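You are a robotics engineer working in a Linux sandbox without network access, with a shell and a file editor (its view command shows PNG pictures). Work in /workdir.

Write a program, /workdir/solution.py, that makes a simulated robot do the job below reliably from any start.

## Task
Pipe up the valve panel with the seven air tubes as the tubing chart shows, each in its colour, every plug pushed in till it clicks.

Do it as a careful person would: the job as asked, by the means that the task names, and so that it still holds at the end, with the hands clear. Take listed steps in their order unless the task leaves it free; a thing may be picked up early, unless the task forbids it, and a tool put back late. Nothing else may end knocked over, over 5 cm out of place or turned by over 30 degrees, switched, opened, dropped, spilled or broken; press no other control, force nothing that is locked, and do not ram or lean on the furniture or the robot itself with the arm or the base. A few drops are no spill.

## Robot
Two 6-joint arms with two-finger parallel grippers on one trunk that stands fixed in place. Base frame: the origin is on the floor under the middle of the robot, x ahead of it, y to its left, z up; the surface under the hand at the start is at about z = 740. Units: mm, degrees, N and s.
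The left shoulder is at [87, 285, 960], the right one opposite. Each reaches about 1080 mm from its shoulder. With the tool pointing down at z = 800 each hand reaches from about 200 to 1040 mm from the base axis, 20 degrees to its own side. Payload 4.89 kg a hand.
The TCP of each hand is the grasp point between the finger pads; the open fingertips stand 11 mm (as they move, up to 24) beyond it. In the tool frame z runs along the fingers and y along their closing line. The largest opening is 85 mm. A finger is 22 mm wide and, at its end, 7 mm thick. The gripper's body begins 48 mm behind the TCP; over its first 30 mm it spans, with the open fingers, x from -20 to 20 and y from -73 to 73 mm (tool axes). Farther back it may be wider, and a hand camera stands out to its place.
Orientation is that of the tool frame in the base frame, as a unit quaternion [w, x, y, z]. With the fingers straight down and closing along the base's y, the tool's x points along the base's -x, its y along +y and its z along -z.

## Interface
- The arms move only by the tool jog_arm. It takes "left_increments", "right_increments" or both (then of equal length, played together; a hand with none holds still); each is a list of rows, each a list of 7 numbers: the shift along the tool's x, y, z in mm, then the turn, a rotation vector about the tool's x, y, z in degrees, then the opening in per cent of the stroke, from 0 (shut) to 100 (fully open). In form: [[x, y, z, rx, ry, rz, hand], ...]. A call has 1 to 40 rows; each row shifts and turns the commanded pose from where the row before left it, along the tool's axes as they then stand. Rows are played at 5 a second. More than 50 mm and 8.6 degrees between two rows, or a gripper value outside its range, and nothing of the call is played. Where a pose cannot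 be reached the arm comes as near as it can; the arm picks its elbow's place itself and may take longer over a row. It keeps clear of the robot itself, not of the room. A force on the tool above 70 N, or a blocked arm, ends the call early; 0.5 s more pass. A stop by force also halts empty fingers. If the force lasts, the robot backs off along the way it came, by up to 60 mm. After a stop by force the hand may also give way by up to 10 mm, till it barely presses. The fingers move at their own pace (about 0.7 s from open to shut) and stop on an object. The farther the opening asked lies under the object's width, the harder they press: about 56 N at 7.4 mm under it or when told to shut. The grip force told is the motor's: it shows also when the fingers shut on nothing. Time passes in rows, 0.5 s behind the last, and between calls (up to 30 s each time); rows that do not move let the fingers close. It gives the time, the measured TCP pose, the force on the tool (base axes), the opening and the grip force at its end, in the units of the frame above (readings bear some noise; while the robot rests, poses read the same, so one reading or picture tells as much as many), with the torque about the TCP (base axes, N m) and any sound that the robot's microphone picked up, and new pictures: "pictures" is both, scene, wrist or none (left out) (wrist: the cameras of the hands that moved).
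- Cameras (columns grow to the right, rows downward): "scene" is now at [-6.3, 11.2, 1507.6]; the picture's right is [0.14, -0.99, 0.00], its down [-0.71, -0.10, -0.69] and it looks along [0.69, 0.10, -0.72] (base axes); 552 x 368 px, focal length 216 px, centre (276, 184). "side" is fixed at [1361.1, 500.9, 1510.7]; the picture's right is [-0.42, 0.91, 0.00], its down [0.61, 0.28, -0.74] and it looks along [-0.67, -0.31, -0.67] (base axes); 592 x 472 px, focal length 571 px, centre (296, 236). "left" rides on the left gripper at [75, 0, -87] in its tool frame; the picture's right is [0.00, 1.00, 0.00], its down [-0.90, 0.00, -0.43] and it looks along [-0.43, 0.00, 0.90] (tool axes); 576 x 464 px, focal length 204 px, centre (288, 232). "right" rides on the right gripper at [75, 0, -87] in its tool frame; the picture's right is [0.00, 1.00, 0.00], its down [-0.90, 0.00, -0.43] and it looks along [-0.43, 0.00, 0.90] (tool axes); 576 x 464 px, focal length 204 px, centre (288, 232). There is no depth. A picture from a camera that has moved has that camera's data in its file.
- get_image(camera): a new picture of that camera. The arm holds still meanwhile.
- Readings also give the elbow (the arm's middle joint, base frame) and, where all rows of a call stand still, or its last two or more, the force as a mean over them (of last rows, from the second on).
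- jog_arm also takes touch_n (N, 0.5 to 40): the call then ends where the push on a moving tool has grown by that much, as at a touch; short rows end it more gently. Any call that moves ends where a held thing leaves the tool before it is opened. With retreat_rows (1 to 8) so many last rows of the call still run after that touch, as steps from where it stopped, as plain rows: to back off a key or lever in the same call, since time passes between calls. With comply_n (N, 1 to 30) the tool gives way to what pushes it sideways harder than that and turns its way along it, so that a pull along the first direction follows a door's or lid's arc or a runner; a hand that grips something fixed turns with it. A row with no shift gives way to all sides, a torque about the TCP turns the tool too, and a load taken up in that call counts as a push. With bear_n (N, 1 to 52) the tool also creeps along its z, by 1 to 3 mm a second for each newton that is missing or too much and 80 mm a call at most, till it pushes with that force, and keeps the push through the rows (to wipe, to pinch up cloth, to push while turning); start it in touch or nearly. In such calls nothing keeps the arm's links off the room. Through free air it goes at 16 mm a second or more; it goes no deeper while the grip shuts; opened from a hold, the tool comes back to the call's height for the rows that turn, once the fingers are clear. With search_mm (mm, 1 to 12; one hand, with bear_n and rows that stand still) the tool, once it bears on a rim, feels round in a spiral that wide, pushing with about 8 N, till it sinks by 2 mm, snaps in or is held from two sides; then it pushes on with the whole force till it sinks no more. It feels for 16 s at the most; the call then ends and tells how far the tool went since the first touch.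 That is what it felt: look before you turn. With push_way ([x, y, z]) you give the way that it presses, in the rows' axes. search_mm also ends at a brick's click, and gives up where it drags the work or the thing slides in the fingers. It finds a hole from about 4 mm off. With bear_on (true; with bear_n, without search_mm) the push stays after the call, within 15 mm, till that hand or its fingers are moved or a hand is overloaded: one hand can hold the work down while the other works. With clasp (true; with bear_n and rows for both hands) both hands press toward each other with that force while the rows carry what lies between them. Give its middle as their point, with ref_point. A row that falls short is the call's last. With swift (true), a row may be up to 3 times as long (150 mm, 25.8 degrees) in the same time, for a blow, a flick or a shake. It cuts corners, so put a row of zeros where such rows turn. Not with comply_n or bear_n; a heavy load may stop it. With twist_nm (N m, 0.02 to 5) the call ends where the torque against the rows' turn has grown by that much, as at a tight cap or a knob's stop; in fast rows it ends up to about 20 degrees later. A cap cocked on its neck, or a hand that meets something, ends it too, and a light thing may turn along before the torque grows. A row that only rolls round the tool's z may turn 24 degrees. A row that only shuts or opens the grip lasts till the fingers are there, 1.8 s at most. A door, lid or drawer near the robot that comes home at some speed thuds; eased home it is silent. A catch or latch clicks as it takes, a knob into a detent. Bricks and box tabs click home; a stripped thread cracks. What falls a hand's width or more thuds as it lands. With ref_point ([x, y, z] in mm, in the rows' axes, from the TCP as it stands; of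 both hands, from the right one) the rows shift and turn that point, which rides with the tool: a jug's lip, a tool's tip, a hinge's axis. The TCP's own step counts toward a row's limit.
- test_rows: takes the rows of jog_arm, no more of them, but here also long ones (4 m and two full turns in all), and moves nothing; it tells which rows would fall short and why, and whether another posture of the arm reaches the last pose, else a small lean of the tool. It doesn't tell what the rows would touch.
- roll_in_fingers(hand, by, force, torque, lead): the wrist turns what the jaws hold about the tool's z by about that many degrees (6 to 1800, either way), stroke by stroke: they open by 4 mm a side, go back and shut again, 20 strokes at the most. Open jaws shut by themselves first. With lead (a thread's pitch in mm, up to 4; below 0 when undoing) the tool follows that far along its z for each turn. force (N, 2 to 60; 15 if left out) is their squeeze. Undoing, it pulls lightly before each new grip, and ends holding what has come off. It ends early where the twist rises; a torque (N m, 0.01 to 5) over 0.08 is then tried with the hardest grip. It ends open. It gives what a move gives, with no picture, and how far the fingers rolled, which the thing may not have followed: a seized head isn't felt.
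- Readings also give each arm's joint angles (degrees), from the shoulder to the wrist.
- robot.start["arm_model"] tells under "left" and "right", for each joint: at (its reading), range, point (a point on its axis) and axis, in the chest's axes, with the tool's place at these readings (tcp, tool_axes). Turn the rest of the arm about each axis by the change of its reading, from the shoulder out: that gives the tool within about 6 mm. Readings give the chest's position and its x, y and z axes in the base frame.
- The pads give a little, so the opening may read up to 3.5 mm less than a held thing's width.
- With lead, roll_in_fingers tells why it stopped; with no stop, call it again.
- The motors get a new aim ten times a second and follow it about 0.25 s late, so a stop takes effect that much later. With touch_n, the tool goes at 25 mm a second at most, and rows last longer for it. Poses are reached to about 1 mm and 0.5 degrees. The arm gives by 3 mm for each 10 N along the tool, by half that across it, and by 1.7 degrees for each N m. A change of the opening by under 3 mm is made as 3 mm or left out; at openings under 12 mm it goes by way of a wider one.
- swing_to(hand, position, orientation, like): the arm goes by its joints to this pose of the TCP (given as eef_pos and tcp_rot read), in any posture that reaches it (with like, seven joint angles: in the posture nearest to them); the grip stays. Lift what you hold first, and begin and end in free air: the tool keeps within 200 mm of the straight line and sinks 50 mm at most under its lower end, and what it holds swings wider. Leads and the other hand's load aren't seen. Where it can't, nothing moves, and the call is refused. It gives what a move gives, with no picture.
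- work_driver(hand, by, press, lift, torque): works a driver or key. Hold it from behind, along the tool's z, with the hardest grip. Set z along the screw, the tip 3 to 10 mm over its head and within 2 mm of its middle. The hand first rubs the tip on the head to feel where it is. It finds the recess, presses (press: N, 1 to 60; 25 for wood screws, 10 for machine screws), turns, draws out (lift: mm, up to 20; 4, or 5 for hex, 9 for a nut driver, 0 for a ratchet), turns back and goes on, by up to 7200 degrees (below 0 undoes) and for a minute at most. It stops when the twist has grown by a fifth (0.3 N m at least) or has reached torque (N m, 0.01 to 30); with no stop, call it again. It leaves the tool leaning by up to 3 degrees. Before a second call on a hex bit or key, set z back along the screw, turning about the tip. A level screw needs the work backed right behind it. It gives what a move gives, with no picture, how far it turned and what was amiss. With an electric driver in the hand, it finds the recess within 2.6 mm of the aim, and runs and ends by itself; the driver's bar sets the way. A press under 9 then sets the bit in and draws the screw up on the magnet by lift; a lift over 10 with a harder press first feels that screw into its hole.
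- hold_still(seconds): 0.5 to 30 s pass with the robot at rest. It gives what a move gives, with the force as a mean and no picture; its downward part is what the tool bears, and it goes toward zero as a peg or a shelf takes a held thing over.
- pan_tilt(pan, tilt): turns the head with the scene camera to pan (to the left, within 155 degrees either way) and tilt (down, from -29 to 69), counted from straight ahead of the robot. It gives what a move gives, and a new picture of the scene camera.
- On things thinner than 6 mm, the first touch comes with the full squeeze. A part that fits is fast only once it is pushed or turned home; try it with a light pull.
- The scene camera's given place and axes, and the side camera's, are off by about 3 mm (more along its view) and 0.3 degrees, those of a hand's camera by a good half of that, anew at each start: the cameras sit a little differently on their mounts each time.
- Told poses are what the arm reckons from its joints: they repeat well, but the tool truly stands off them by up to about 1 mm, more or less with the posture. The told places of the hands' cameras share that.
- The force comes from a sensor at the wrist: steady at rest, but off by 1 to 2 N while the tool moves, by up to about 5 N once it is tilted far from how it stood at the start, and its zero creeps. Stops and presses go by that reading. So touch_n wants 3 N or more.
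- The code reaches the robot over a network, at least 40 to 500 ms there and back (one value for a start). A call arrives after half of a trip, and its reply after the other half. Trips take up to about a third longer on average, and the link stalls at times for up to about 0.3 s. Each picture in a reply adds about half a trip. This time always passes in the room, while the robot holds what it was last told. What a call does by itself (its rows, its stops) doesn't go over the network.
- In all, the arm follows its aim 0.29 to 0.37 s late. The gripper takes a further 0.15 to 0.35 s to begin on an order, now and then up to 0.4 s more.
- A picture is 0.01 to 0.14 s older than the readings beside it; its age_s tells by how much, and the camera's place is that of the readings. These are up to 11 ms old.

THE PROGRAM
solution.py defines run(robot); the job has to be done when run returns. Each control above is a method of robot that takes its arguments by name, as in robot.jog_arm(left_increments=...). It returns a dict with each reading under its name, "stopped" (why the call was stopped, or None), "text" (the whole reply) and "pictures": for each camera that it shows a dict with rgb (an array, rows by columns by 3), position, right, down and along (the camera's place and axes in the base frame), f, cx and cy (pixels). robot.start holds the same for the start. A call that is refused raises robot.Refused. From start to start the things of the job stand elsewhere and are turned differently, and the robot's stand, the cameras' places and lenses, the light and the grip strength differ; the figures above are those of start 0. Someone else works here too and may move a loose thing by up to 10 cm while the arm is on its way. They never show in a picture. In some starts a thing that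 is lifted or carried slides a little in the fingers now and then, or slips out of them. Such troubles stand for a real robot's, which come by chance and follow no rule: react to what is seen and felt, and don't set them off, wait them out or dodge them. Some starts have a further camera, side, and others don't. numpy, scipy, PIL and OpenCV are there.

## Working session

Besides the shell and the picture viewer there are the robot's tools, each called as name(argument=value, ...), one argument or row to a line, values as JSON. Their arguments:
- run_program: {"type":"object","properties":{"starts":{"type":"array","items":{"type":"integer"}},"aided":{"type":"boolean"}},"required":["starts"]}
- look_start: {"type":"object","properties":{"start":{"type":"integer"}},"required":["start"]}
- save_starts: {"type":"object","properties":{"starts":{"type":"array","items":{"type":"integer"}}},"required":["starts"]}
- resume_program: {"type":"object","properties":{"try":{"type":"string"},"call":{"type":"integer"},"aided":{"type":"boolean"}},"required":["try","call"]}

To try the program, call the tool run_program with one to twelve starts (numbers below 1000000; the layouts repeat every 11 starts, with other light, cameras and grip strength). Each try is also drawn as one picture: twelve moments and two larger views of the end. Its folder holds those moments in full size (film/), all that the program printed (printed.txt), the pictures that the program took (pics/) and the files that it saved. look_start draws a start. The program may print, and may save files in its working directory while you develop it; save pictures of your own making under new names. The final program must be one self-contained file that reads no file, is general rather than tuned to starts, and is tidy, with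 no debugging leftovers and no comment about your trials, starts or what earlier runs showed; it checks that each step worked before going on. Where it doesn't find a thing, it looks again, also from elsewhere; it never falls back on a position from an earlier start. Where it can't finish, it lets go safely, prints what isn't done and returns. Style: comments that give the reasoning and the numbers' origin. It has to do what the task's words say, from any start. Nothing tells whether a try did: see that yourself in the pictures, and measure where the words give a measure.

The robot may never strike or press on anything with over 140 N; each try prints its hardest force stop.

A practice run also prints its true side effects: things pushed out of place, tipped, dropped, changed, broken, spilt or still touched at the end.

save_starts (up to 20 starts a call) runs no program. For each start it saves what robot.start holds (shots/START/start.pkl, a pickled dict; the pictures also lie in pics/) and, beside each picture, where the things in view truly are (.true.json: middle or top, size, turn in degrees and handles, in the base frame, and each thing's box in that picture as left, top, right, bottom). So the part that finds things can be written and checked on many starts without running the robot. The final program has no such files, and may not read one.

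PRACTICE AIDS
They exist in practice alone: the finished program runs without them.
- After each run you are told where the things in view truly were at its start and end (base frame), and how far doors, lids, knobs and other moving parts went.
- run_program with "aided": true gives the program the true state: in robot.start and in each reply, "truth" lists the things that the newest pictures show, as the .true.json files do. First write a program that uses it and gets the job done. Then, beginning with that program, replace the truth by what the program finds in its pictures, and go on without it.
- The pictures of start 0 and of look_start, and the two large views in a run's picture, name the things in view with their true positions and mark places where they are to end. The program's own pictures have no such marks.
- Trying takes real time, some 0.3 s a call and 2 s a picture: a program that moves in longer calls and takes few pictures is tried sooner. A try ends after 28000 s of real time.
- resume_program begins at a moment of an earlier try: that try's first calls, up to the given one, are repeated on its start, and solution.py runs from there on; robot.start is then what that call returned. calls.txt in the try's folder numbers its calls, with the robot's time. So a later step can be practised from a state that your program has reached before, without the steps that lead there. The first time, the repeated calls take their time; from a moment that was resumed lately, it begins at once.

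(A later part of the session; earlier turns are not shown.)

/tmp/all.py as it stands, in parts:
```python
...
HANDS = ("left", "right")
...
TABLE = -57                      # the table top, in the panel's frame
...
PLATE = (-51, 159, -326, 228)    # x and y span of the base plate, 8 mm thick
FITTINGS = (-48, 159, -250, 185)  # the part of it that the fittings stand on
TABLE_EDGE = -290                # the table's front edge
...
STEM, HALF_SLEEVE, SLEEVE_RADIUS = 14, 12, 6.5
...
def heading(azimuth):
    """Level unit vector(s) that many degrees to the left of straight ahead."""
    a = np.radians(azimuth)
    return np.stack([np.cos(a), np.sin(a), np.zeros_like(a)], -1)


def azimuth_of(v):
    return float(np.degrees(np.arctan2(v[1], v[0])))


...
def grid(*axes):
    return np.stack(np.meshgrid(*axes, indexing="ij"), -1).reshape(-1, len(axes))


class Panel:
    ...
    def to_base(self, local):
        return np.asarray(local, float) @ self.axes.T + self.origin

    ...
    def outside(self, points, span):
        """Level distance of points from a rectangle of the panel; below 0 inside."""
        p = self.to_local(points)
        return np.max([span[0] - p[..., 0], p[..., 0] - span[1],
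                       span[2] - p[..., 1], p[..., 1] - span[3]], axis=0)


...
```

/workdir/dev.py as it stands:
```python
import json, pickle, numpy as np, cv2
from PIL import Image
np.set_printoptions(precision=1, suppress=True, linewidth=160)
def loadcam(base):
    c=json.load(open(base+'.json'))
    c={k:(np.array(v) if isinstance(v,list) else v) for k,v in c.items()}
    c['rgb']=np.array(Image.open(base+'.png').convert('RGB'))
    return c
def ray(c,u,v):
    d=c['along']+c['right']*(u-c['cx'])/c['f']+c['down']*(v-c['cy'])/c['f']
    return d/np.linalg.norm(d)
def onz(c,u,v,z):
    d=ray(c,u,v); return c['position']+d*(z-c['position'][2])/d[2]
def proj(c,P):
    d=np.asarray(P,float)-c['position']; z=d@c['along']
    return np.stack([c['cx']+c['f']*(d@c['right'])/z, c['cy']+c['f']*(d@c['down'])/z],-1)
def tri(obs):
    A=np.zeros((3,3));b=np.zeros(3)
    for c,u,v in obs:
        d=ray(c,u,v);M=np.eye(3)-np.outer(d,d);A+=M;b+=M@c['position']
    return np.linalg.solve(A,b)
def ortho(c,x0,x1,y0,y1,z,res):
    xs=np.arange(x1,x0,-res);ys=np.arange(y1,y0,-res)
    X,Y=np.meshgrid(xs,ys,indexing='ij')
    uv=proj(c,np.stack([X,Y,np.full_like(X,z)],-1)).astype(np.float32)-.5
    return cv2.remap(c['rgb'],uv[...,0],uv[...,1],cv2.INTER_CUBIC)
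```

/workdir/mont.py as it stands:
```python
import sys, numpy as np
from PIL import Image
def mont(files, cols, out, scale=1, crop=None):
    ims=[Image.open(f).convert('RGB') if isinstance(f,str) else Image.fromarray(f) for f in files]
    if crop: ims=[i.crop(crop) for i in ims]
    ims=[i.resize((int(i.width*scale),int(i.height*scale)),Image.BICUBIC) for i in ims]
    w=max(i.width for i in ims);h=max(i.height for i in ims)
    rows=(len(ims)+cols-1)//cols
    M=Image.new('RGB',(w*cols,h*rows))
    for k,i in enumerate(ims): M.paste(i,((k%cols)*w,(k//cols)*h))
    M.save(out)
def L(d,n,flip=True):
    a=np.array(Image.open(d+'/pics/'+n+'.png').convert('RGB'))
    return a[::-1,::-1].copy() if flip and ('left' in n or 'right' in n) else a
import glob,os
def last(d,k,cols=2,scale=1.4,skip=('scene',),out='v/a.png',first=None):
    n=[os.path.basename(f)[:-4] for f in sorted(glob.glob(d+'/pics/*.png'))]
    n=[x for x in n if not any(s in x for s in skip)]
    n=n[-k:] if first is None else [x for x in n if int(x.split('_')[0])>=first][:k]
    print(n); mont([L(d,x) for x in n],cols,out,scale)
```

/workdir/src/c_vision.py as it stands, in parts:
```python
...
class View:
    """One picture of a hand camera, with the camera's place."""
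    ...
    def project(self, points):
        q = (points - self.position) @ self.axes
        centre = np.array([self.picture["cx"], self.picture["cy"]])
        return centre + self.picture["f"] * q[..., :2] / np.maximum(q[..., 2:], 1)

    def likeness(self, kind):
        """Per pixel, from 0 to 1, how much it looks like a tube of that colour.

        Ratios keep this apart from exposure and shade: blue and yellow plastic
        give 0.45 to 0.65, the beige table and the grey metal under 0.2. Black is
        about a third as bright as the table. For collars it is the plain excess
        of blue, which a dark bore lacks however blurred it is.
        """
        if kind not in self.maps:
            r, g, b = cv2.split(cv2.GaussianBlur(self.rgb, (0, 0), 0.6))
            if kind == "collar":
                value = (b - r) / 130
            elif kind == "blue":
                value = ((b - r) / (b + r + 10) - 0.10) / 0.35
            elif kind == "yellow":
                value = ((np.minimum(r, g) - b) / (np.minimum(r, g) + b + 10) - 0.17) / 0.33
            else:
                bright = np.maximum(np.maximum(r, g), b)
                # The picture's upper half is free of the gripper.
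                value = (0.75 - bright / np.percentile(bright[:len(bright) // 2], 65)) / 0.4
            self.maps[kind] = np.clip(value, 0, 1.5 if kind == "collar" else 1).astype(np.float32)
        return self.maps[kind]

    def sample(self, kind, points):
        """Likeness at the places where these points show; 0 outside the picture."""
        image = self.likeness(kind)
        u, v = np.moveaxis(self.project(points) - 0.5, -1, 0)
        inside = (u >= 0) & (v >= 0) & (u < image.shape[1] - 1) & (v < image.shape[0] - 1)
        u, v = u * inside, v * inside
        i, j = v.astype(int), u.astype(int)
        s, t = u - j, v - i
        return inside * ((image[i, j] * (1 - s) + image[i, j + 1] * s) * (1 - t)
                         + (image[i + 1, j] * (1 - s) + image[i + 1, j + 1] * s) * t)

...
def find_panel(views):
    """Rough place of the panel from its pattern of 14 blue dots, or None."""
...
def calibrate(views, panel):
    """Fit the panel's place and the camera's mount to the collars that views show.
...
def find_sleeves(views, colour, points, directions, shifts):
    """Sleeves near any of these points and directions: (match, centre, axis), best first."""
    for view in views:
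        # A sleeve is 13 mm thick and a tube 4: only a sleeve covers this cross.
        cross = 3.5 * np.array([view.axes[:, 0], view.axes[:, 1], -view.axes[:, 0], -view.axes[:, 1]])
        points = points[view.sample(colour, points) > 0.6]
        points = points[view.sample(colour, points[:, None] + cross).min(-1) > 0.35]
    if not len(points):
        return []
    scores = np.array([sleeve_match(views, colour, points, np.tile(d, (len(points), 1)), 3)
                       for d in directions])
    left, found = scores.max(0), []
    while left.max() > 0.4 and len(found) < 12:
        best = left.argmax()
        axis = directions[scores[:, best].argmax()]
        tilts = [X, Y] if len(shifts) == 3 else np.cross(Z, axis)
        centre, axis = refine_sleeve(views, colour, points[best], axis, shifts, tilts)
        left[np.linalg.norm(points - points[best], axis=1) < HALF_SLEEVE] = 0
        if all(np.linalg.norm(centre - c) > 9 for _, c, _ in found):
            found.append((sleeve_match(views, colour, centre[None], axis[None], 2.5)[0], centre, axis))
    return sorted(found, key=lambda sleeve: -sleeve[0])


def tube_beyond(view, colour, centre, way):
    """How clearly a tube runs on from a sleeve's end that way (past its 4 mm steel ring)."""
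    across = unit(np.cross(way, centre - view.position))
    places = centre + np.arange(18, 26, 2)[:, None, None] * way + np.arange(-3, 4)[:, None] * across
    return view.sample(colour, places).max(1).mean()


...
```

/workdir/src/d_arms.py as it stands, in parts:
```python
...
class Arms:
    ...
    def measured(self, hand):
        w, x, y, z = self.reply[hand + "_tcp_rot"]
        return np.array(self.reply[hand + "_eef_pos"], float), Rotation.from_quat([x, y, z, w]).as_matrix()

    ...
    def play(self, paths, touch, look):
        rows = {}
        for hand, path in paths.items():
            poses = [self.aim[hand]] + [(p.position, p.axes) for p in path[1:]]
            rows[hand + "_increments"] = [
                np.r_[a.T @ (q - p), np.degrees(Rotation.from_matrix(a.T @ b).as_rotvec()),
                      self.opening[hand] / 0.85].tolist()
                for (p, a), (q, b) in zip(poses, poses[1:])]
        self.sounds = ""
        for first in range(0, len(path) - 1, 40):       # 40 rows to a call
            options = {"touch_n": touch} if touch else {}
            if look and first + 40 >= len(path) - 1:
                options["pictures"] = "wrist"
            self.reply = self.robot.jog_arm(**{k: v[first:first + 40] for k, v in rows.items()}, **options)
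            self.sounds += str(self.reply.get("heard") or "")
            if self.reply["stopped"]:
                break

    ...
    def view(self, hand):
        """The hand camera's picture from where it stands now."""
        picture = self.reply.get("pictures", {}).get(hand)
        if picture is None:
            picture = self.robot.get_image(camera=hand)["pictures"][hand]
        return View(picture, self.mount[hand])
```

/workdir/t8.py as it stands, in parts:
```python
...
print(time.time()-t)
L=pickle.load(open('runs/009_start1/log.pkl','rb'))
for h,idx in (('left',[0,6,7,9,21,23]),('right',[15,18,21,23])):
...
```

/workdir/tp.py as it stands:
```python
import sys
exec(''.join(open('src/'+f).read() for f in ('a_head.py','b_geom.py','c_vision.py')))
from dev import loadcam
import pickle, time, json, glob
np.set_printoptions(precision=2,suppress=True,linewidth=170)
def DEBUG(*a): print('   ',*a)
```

```bash
cd /workdir; cat >> src/c_vision.py <<'E'


def find_lying(view, colour, panel, near=None):
    """Plugs that lie in the open: (drawback, centre, axis toward the tip), best first."""
    if near is None:
        points = panel.to_base(grid(np.arange(TABLE_EDGE, 150, 3), np.arange(-750, 650, 3), [0]))
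    else:
        points = near + grid(np.arange(-45, 46, 2), np.arange(-45, 46, 2), [0])
    points[:, 2] = panel.origin[2] + TABLE + SLEEVE_RADIUS + 8 * (panel.outside(points, PLATE) < 0)
    # What shows on or behind the fittings (up to 80 mm high) is no lying plug.
    sight = view.position - points
    for height in (0, 40, 80):
        keep = panel.outside(points + sight * height / sight[:, 2:], FITTINGS) > 0
        points, sight = points[keep], sight[keep]
    plugs = []
    for match, centre, axis in find_sleeves([view], colour, points, heading(np.arange(0, 180, 15)), [X, Y]):
        behind, ahead = (tube_beyond(view, colour, centre, way) for way in (-axis, axis))
        if ahead > behind:
            behind, ahead, axis = ahead, behind, -axis
        if match < 0.5 or behind < 0.3:
            continue
        # The open fingers come down 13 to 21 mm from the axis and sweep inward.
        beside = grid(np.arange(-12, 13, 3), np.r_[-23:-10:2, 11:24:2]) @ [axis, np.cross(Z, axis)] + centre
        clutter = np.max([view.sample(kind, beside - 3 * Z) for kind in ("blue", "yellow", "black")], 0)
        on_plate_edge = np.ptp(np.sign(panel.outside(beside, PLATE))) > 0
        drawback = (4 * np.mean(clutter > 0.5) + 1.5 * on_plate_edge + (1 - match)
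                    + 2 * max(0, 0.4 - (behind - ahead)) + (panel.outside(centre, FITTINGS) < 35))
        plugs.append((drawback, centre, axis))
        DEBUG("lying", colour, match, centre, azimuth_of(axis), behind, ahead, np.mean(clutter > 0.5), on_plate_edge, drawback)
    return sorted(plugs, key=lambda plug: plug[0])
E
cat > t9.py <<'E'
from tp import *
import tp
from mont import mont
tp.DEBUG=lambda *a:None
ims=[]
for d in sorted(glob.glob('runs/010_*')):
    L=pickle.load(open(d+'/log.pkl','rb'))
    p0=find_panel([View(L[0]['pictures'][h]) for h in HANDS])
    T=[t for o in L for t in o.get('truth',[]) if 'plug' in t['name']]
    row=[]
    for h in HANDS:
        panel,mount=calibrate([View(L[i]['pictures'][h]) for i in range(1,5)],p0)
        for k in (5,6):
            v=View(L[k]['pictures'][h],mount); im=v.picture['rgb'].copy(); t0=time.time(); out=[]
            for col in ('blue','yellow','black'):
                for dr,c,a in find_lying(v,col,panel,None if k==5 else np.array(L[k][h+'_eef_pos'])):
                    u,w=v.project(np.array([c,c+30*a])); cv2.line(im,tuple(u.astype(int)),tuple(w.astype(int)),(255,0,0),1); cv2.putText(im,'%.1f'%dr,(int(u[0])-8,int(u[1])-9),0,.4,(255,0,255))
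                    e=min([np.array(t['centre'])-c-7*a for t in T if t['name'].startswith(col)],key=np.linalg.norm)
                    out.append('%s%.0f'%(col[:3],np.linalg.norm(e[:2])))
            print(d,h,k,'%.1fs'%(time.time()-t0),' '.join(out))
            if k==5: row.append(im[:300])
    ims+=row
mont(ims[:8],2,'v/a.png',1.4);mont(ims[8:],2,'v/b.png',1.4)
E
python t9.py
```

```text
runs/010_start0 left 5 0.2s blu1 blu2 blu1 blu154 blu152 blu151 bla191 bla263 bla277 bla314 bla43 bla23
runs/010_start0 left 6 0.0s 
runs/010_start0 right 5 0.3s blu156 yel132 yel2 bla589 bla501 bla568 bla589 bla301 bla73 bla14
runs/010_start0 right 6 0.0s yel1
runs/010_start10 left 5 0.2s blu62 blu1 bla242 bla187 bla256 bla239
runs/010_start10 left 6 0.0s 
runs/010_start10 right 5 0.2s blu41 blu20 bla580 bla681 bla390
runs/010_start10 right 6 0.0s yel2
runs/010_start2 left 5 0.3s blu1 blu1 blu4 blu110 blu3 blu0 yel81 bla259 bla4 bla284 bla165 bla244 bla216 bla262 bla138
runs/010_start2 left 6 0.0s 
runs/010_start2 right 5 0.3s blu2 blu1 yel84 yel2 bla618 bla629 bla546 bla180 bla12 bla188
runs/010_start2 right 6 0.0s yel0
runs/010_start3 left 5 0.2s blu63 blu2 blu5 blu2 blu61 blu2 yel86 bla235 bla142 bla201
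runs/010_start3 left 6 0.0s 
runs/010_start3 right 5 0.3s blu2 blu3 blu59 blu24 yel2 yel3 yel81 yel3 bla4 bla541 bla22 bla625 bla333
runs/010_start3 right 6 0.0s yel1
runs/010_start5 left 5 0.3s blu1 blu45 blu1 blu112 blu3 blu4 yel66 yel6 bla219 bla322 bla352 bla390 bla290 bla318 bla168
runs/010_start5 left 6 0.0s blu1 bla24
runs/010_start5 right 5 0.3s blu2 blu8 yel2 yel69 yel1 bla453 bla269
runs/010_start5 right 6 0.0s yel2
runs/010_start6 left 5 0.3s blu95 blu1 blu0 bla1 bla162 bla236 bla251 bla310
runs/010_start6 left 6 0.0s blu1
runs/010_start6 right 5 0.3s blu72 blu5 yel92 yel2 bla519 bla607 bla318 bla10
runs/010_start6 right 6 0.0s yel2
runs/010_start7 left 5 0.3s blu41 blu5 blu2 blu55 blu1 blu4 yel6 bla336 bla244 bla347 bla7
runs/010_start7 left 6 0.0s 
runs/010_start7 right 5 0.2s blu56 blu5 blu2 yel67 yel6 bla472 bla550 bla290 bla16
runs/010_start7 right 6 0.0s yel0
runs/010_start9 left 5 0.3s blu1 blu1 blu3 blu3 blu2 blu2 yel118 bla158 bla224 bla262 bla240 bla258 bla1
runs/010_start9 left 6 0.0s 
runs/010_start9 right 5 0.2s blu1 blu2 yel115 yel68 yel4 yel5 bla653 bla566 bla366
runs/010_start9 right 6 0.0s yel1
```

View /workdir/v/a.png

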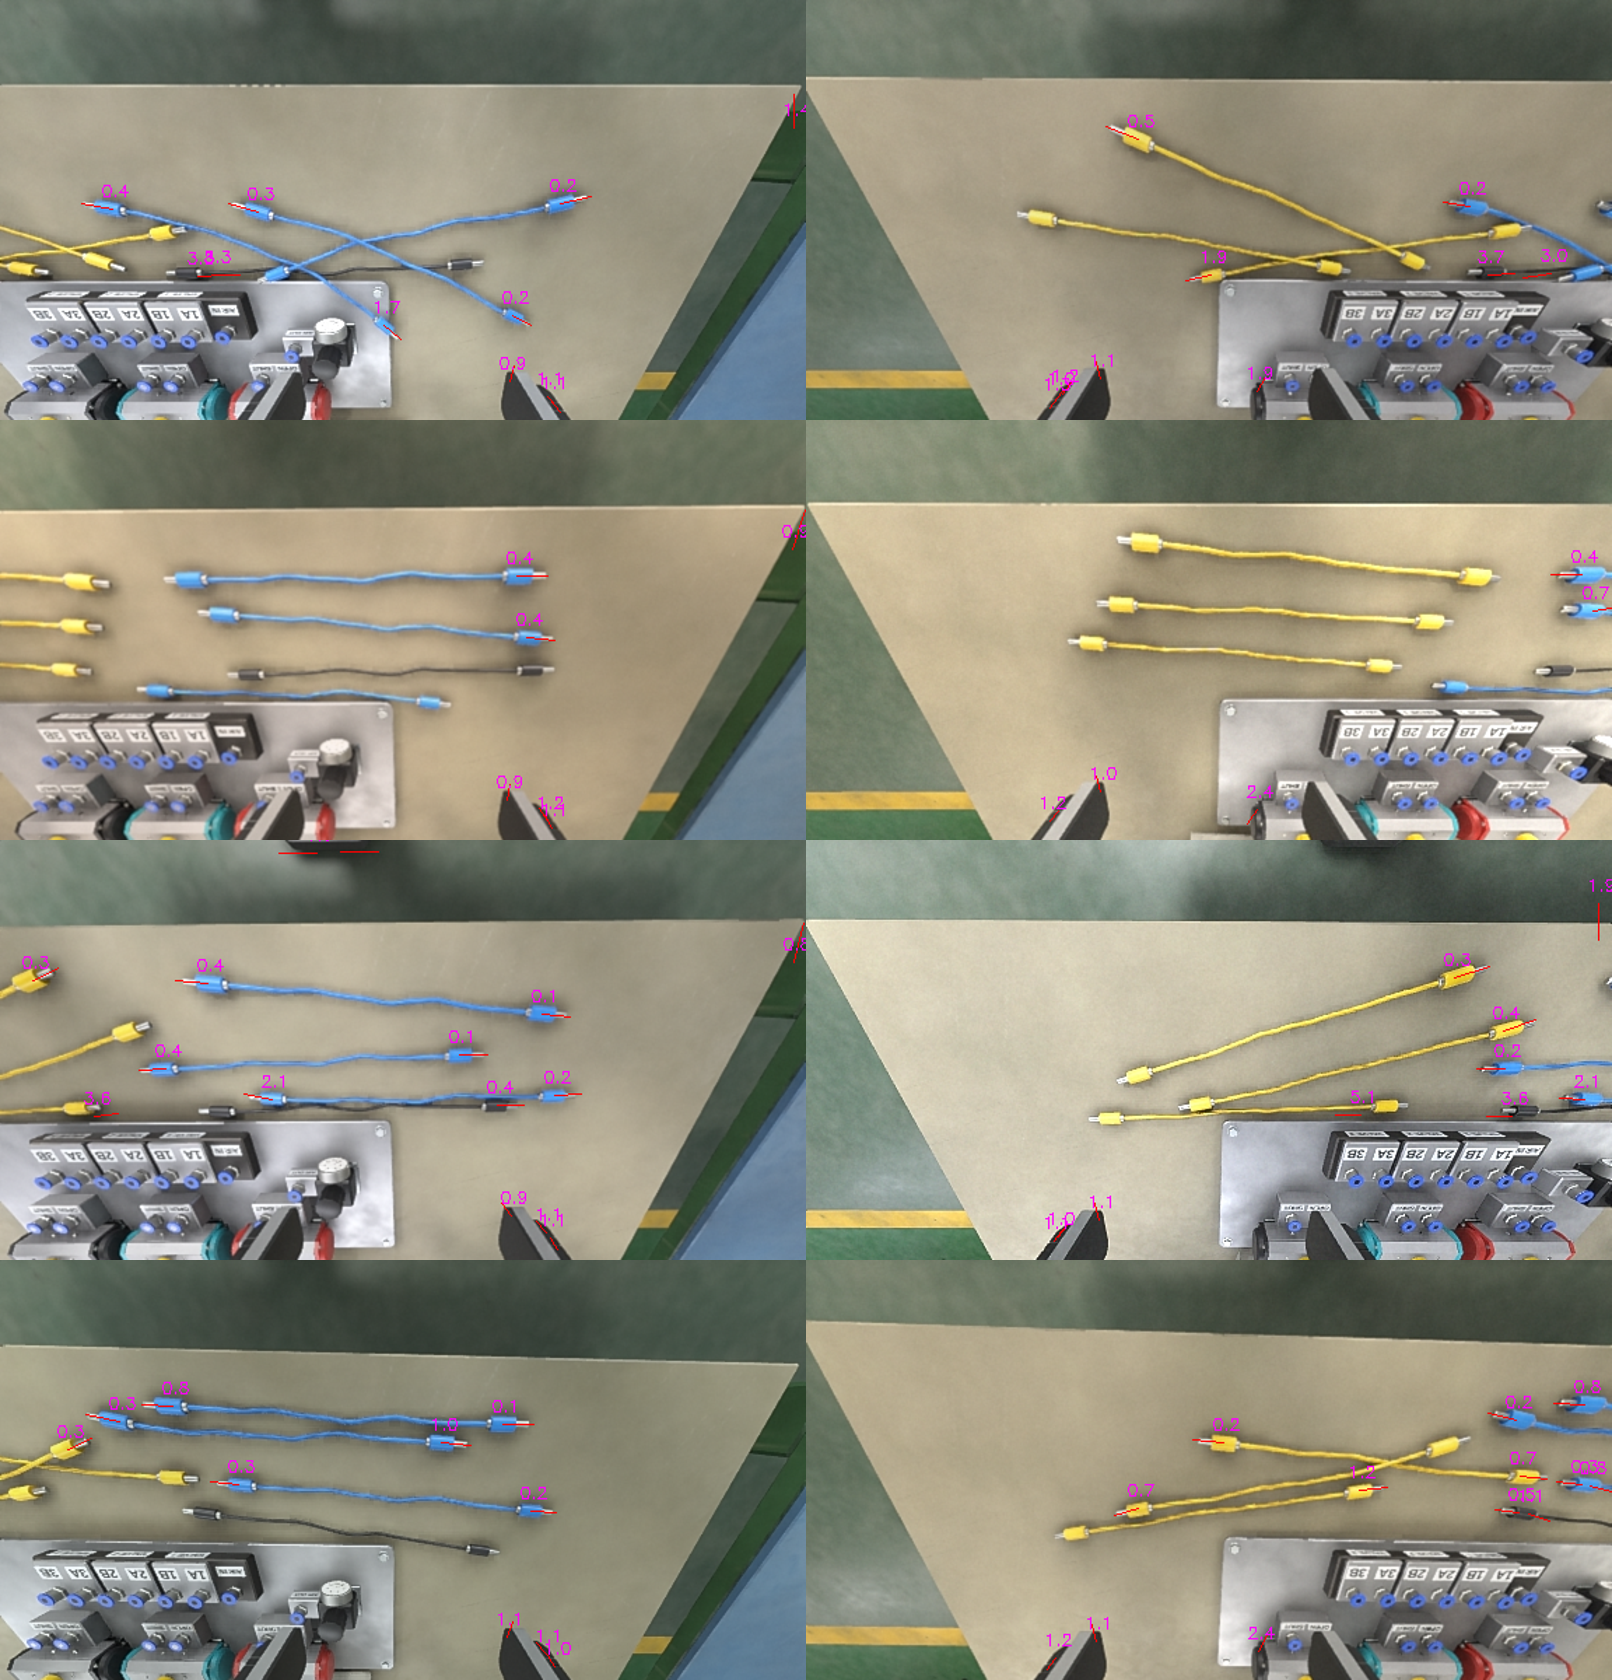

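```bash
cd /workdir; cat > t10.py <<'E'
from tp import *
import tp
tp.DEBUG=lambda *a:None
np.set_printoptions(precision=0)
for d in sorted(glob.glob('runs/010_*')):
    L=pickle.load(open(d+'/log.pkl','rb'))
    T=[t for t in L[0]['truth'] if 'plug' in t['name']]
    p0=find_panel([View(L[0]['pictures'][h]) for h in HANDS])
    for h in HANDS:
        s=''
        for k in (5,6):
            v=View(L[k]['pictures'][h]); 
            def px(P):
                uv=v.project(np.array(P)).astype(int).reshape(-1,2); ok=(uv[:,0]>0)&(uv[:,0]<575)&(uv[:,1]>0)&(uv[:,1]<250); uv=uv[ok]
                return np.median(v.rgb[uv[:,1],uv[:,0]],0) if len(uv) else np.zeros(3)
            s+=' tab%s'%px(p0.to_base(grid(np.arange(-280,-60,10),np.arange(-500,500,10),[-57])))
            if k==5:
              for col in ('blue','yellow','black'):
                s+=' %s%s'%(col[:3],px([np.array(t['centre'])+[0,e*7,3] for t in T if t['name'].startswith(col) for e in ([-1] if any(np.linalg.norm(np.array(t['centre'])-[0,330,0]-q['centre'])<110 for q in T if q['name']==t['name']) else [1])]))
        print(d[-3:],h[0],s, np.percentile(v.rgb[:232].max(-1),65))
E
python t10.py; python -c "
from mont import *
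import glob
ims=[]
for d in sorted(glob.glob('runs/010_*')):
    f=sorted(glob.glob(d+'/pics/*_left.png'))[-1]; ims.append(f)
mont(ims,4,'v/a.png',2.6,crop=(210,130,366,290))"
```

```text
rt0 l  tab[159. 154. 136.] blu[103. 183. 251.] yel[254. 242. 104.] bla[88. 88. 94.] tab[150. 146. 130.] 153.0
rt0 r  tab[144. 136. 114.] blu[ 75. 147. 219.] yel[228. 200.  66.] bla[58. 57. 60.] tab[166. 156. 122.] 176.0
t10 l  tab[166. 151. 123.] blu[112. 185. 240.] yel[255. 250. 136.] bla[98. 92. 89.] tab[191. 175. 144.] 203.0
t10 r  tab[168. 156. 125.] blu[ 88. 162. 232.] yel[250. 226.  80.] bla[79. 76. 70.] tab[159. 149. 122.] 194.0
rt2 l  tab[156. 151. 134.] blu[ 88. 168. 248.] yel[247. 226.  92.] bla[91. 90. 94.] tab[147. 141. 125.] 166.0
rt2 r  tab[170. 166. 145.] blu[ 78. 166. 250.] yel[250. 240. 103.] bla[62. 65. 70.] tab[188. 181. 160.] 197.0
rt3 l  tab[133. 132. 111.] blu[ 65. 142. 218.] yel[235. 220.  80.] bla[62. 65. 66.] tab[148. 148. 127.] 156.0
rt3 r  tab[154. 145. 116.] blu[ 77. 154. 228.] yel[244. 216.  71.] bla[87. 85. 83.] tab[175. 163. 136.] 175.0
rt5 l  tab[156. 151. 126.] blu[ 78. 157. 232.] yel[230. 204.  75.] bla[70. 69. 68.] tab[167. 161. 138.] 179.0
rt5 r  tab[138. 129. 102.] blu[ 68. 140. 208.] yel[194. 166.  56.] bla[52. 52. 49.] tab[147. 138. 113.] 152.0
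rt6 l  tab[220. 211. 192.] blu[146. 245. 254.] yel[255. 255. 163.] bla[134. 133. 140.] tab[200. 192. 176.] 220.0
rt6 r  tab[168. 166. 144.] blu[ 84. 174. 252.] yel[252. 242.  99.] bla[76. 78. 84.] tab[168. 164. 156.] 197.0
rt7 l  tab[122. 119.  99.] blu[ 66. 142. 210.] yel[216. 194.  60.] bla[90. 88. 87.] tab[122. 117.  99.] 157.0
rt7 r  tab[143. 135. 109.] blu[ 87. 164. 242.] yel[252. 225.  72.] bla[69. 67. 68.] tab[167. 156. 125.] 185.0
rt9 l  tab[157. 147. 123.] blu[ 86. 158. 235.] yel[237. 208.  72.] bla[81. 78. 77.] tab[157. 145. 121.] 170.0
rt9 r  tab[144. 136. 111.] blu[ 72. 152. 230.] yel[248. 224.  83.] bla[61. 61. 60.] tab[144. 134. 109.] 158.0
```

View /workdir/v/a.png

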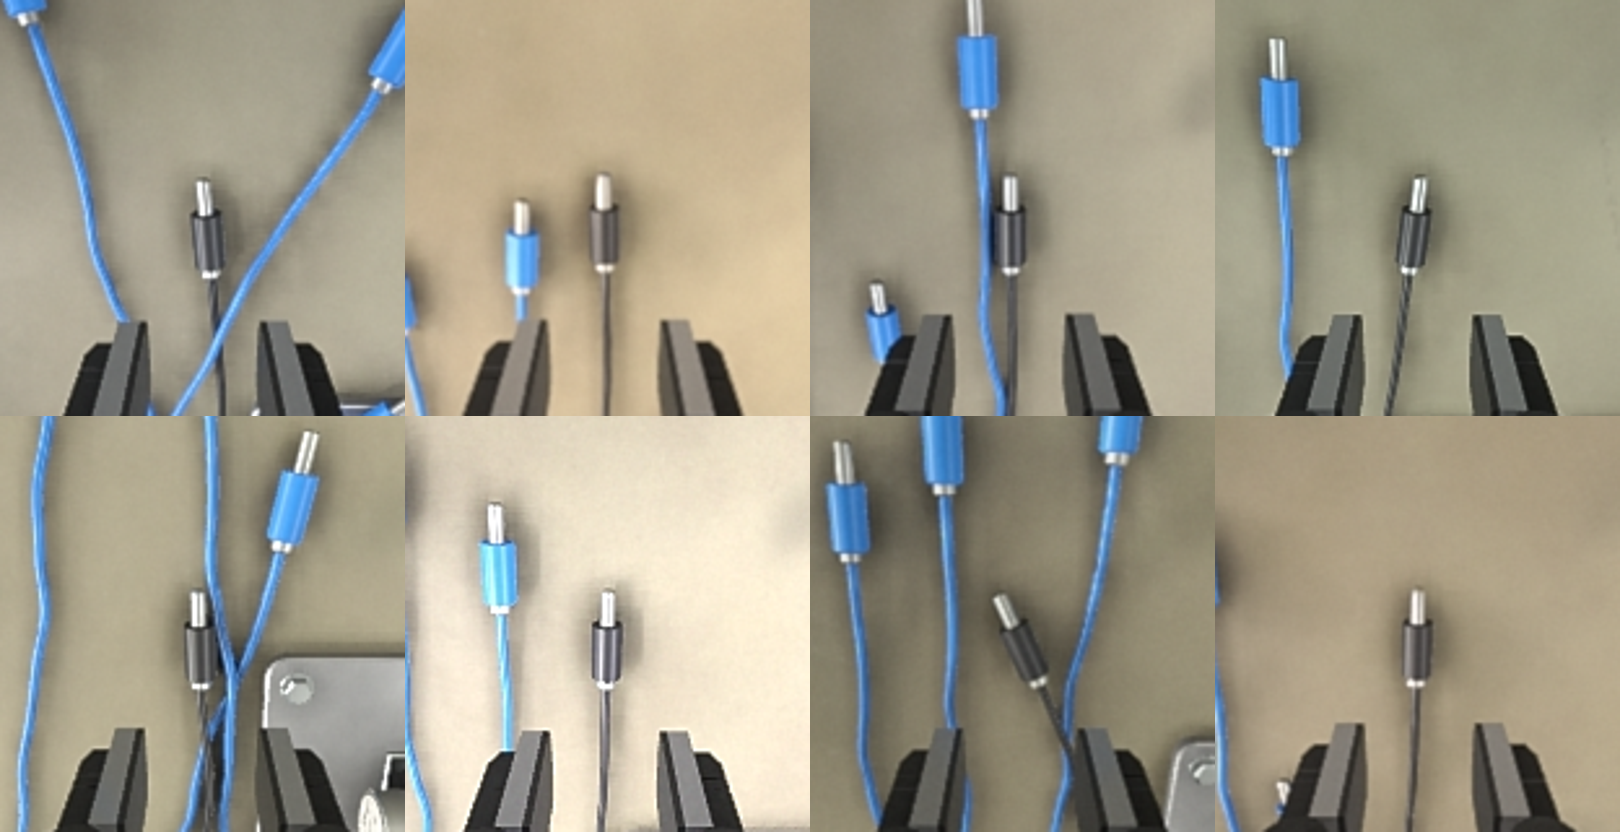

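```bash
cd /workdir; python - <<'E'
import re
s=open('src/c_vision.py').read()
a=s.index('        """Per pixel, from 0 to 1'); b=s.index('    def sample(')
s=s[:a]+'''        """Per pixel, from 0 to 1, how much it looks like a tube of that colour.

        A colour's excess over the root of its brightness changes least between
        shade and glare: blue and yellow plastic give 4.5 to 8.5, the beige table
        and the grey metal under 2.3. Black plastic is at most 0.6 times as bright
        as the table around it. For collars it is the plain excess of blue, which
        a dark bore lacks however blurred it is.
        """
        if kind not in self.maps:
            r, g, b = cv2.split(cv2.GaussianBlur(self.rgb, (0, 0), 0.6))
            if kind == "collar":
                value = (b - r) / 130
            elif kind == "blue":
                value = ((b - r) / np.sqrt(b + r + 10) - 1.3) / 4
            elif kind == "yellow":
                value = ((np.minimum(r, g) - b) / np.sqrt(np.minimum(r, g) + b + 10) - 2.2) / 3
            else:
                bright = np.maximum(np.maximum(r, g), b)
                around = np.maximum(cv2.medianBlur(bright.astype(np.uint8), 51), 0.7 * np.percentile(bright, 75))
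                value = (0.88 - bright / around) / 0.33
            self.maps[kind] = np.clip(value, 0, 1.5 if kind == "collar" else 1).astype(np.float32)
        return self.maps[kind]

'''+s[b:]
s=s.replace("points = points[view.sample(colour, points) > 0.6]","points = points[view.sample(colour, points) > 0.45]")
s=s.replace("min(-1) > 0.35]","min(-1) > 0.3]")
s=s.replace("left.max() > 0.4 and len(found) < 12","left.max() > 0.3 and len(found) < 20")
s=s.replace('''    # What shows on or behind''','''    # The fingertips show 20 px below the picture's middle.
    points = points[view.project(points)[:, 1] < view.picture["cy"] + 14]
    # What shows on or behind''')
s=s.replace("        if match < 0.5 or behind < 0.3:\n            continue\n","")
s=s.replace("        on_plate_edge =","        if match < 0.45 or behind < 0.25 or np.mean(clutter > 0.5) > 0.5:\n            continue\n        on_plate_edge =")
open('src/c_vision.py','w').write(s)
E
python t9.py
```

```text
runs/010_start0 left 5 0.5s blu2 blu0 blu0 blu162 blu134 blu151 blu153 blu5 yel51 yel8 yel92 yel23 bla1 bla314 bla9 bla138 bla71 bla56 bla42 bla26 bla218 bla130 bla208
runs/010_start0 left 6 0.0s bla5
runs/010_start0 right 5 0.4s blu155 blu37 yel132 yel2 yel65 yel7 yel81 yel2 yel93 yel76 yel32 yel24 bla74 bla24 bla14 bla40 bla104 bla237 bla206 bla197 bla250
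runs/010_start0 right 6 0.0s yel2
runs/010_start10 left 5 0.4s blu61 blu1 blu2 blu42 blu4 blu2 yel7 yel8 yel52 bla242 bla82
runs/010_start10 left 6 0.0s blu1 bla6
runs/010_start10 right 5 0.4s blu3 blu37 blu3 yel2 yel59 yel47 yel4 yel3 yel2 bla4 bla131
runs/010_start10 right 6 0.0s yel1
runs/010_start2 left 5 0.5s blu2 blu1 blu3 blu2 blu112 blu1 yel1 yel82 yel7 bla259 bla284 bla3 bla30 bla49 bla264 bla283 bla44 bla200 bla243 bla137 bla9 bla25 bla55
runs/010_start2 left 6 0.0s bla47
runs/010_start2 right 5 0.4s blu2 blu2 yel83 yel63 yel1 yel1 yel13 yel4 bla178 bla343 bla335 bla266 bla299 bla310 bla13 bla231 bla7 bla206 bla189 bla139 bla53 bla153
runs/010_start2 right 6 0.0s yel1
runs/010_start3 left 5 0.4s blu63 blu1 blu3 blu7 blu2 blu55 yel3 yel31 yel84 yel29 yel23 bla2 bla162 bla315 bla157 bla146 bla114
runs/010_start3 left 6 0.0s bla4
runs/010_start3 right 5 0.4s blu3 blu2 blu62 yel2 yel1 yel3 yel86 yel56 yel80 yel3 yel26 bla4 bla8 bla158
runs/010_start3 right 6 0.0s yel1
runs/010_start5 left 5 0.4s blu1 blu2 blu45 blu113 blu5 blu3 blu100 yel65 yel2 yel7 bla390 bla1 bla165 bla29 bla73 bla29 bla113 bla48 bla168 bla79 bla106 bla115
runs/010_start5 left 6 0.0s blu1 blu97 blu70 bla26
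runs/010_start5 right 5 0.4s blu2 blu8 yel0 yel1 yel2 yel64 yel2 yel101 yel65 yel24 yel64 yel138 bla122 bla128 bla148 bla133 bla158
runs/010_start5 right 6 0.0s yel1
runs/010_start6 left 5 0.4s blu1 blu1 blu94 blu2 blu73 blu1 yel6 yel3 bla1 bla311 bla314 bla128 bla60 bla87 bla112 bla122 bla10 bla112 bla44
runs/010_start6 left 6 0.1s blu1 bla8
runs/010_start6 right 5 0.5s blu2 blu70 yel2 yel92 yel1 yel58 yel6 yel97 yel2 bla178 bla125 bla67 bla13 bla53
runs/010_start6 right 6 0.0s yel1
runs/010_start7 left 5 0.4s blu41 blu2 blu2 blu1 blu4 blu58 yel7 yel6 bla105 bla336 bla7 bla329 bla354 bla21 bla31 bla9
runs/010_start7 left 6 0.0s bla6
runs/010_start7 right 5 0.4s blu3 blu1 blu55 yel61 yel3 yel1 yel66 yel2 yel2 bla178 bla17
runs/010_start7 right 6 0.0s yel2 yel2
runs/010_start9 left 5 0.4s blu1 blu1 blu2 blu1 blu2 blu1 blu83 yel116 yel5 yel4 bla16 bla259 bla2 bla35
runs/010_start9 left 6 0.0s bla5
runs/010_start9 right 5 0.4s blu0 blu1 yel1 yel2 yel3 yel69 yel115 yel132 yel2 bla221 bla8
runs/010_start9 right 6 0.0s yel1
```

View /workdir/v/b.png

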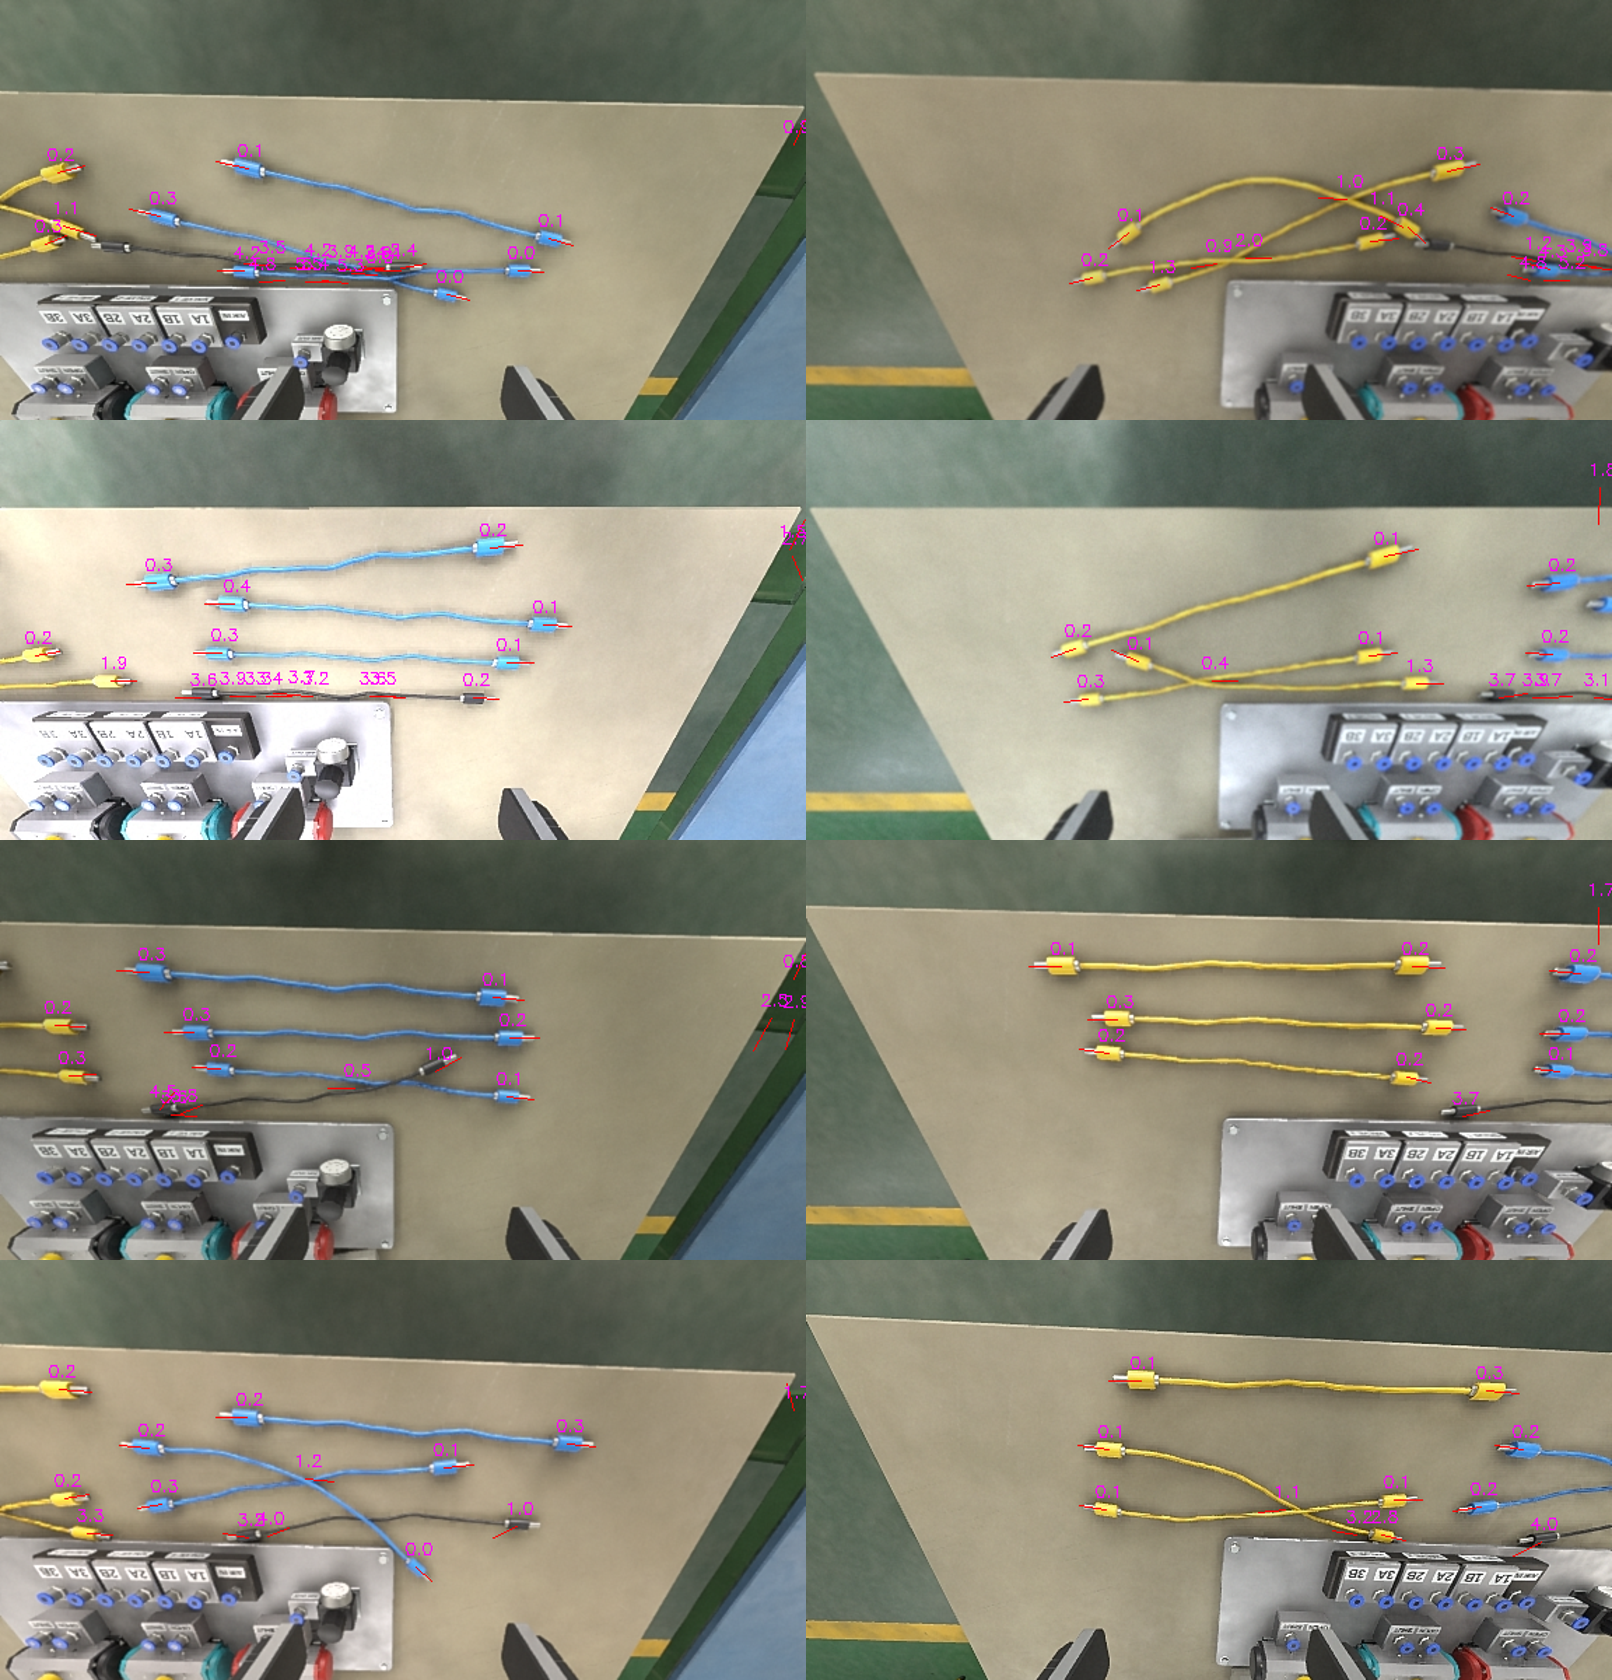

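```bash
cd /workdir; cat > t11.py <<'E'
from tp import *
import tp
from mont import mont
tp.DEBUG=lambda *a:None
ims=[]
def alt(v):
    im=cv2.GaussianBlur(v.rgb,(0,0),.6); r,g,b=cv2.split(im)
    bg=cv2.medianBlur(im.astype(np.uint8),51).astype(np.float32)
    bright=im.max(-1); around=np.maximum(bg.max(-1),.7*np.percentile(bright,75))
    dark=np.clip((.88-bright/around)/.33,0,1)
    t=((r+g)/2-b)/((r+g)/2+b+1); tb=np.maximum(((bg[...,0]+bg[...,1])/2-bg[...,2])/((bg[...,0]+bg[...,1])/2+bg[...,2]+1),.05)
    neu=np.clip((.9-t/tb)/.6,0,1)
    return dark,neu,np.minimum(dark,neu)
for d in sorted(glob.glob('runs/010_*')):
    L=pickle.load(open(d+'/log.pkl','rb'))
    c=max([t['centre'] for t in L[0]['truth'] if t['name']=='black tube plug'],key=lambda c:c[1])
    for k,w in ((6,28),(5,20)):
        v=View(L[k]['pictures']['left']); u=v.project(np.array(c)).astype(int)
        cr=lambda a:cv2.resize(a[u[1]-w:u[1]+w,u[0]-w:u[0]+w],(200,200),interpolation=cv2.INTER_NEAREST)
        ims+=[cr(v.picture['rgb'])]+[cr((m*255).astype(np.uint8)) for m in alt(v)]
mont(ims,8,'v/a.png')
E
python t11.py
```

```text
(no output)
```

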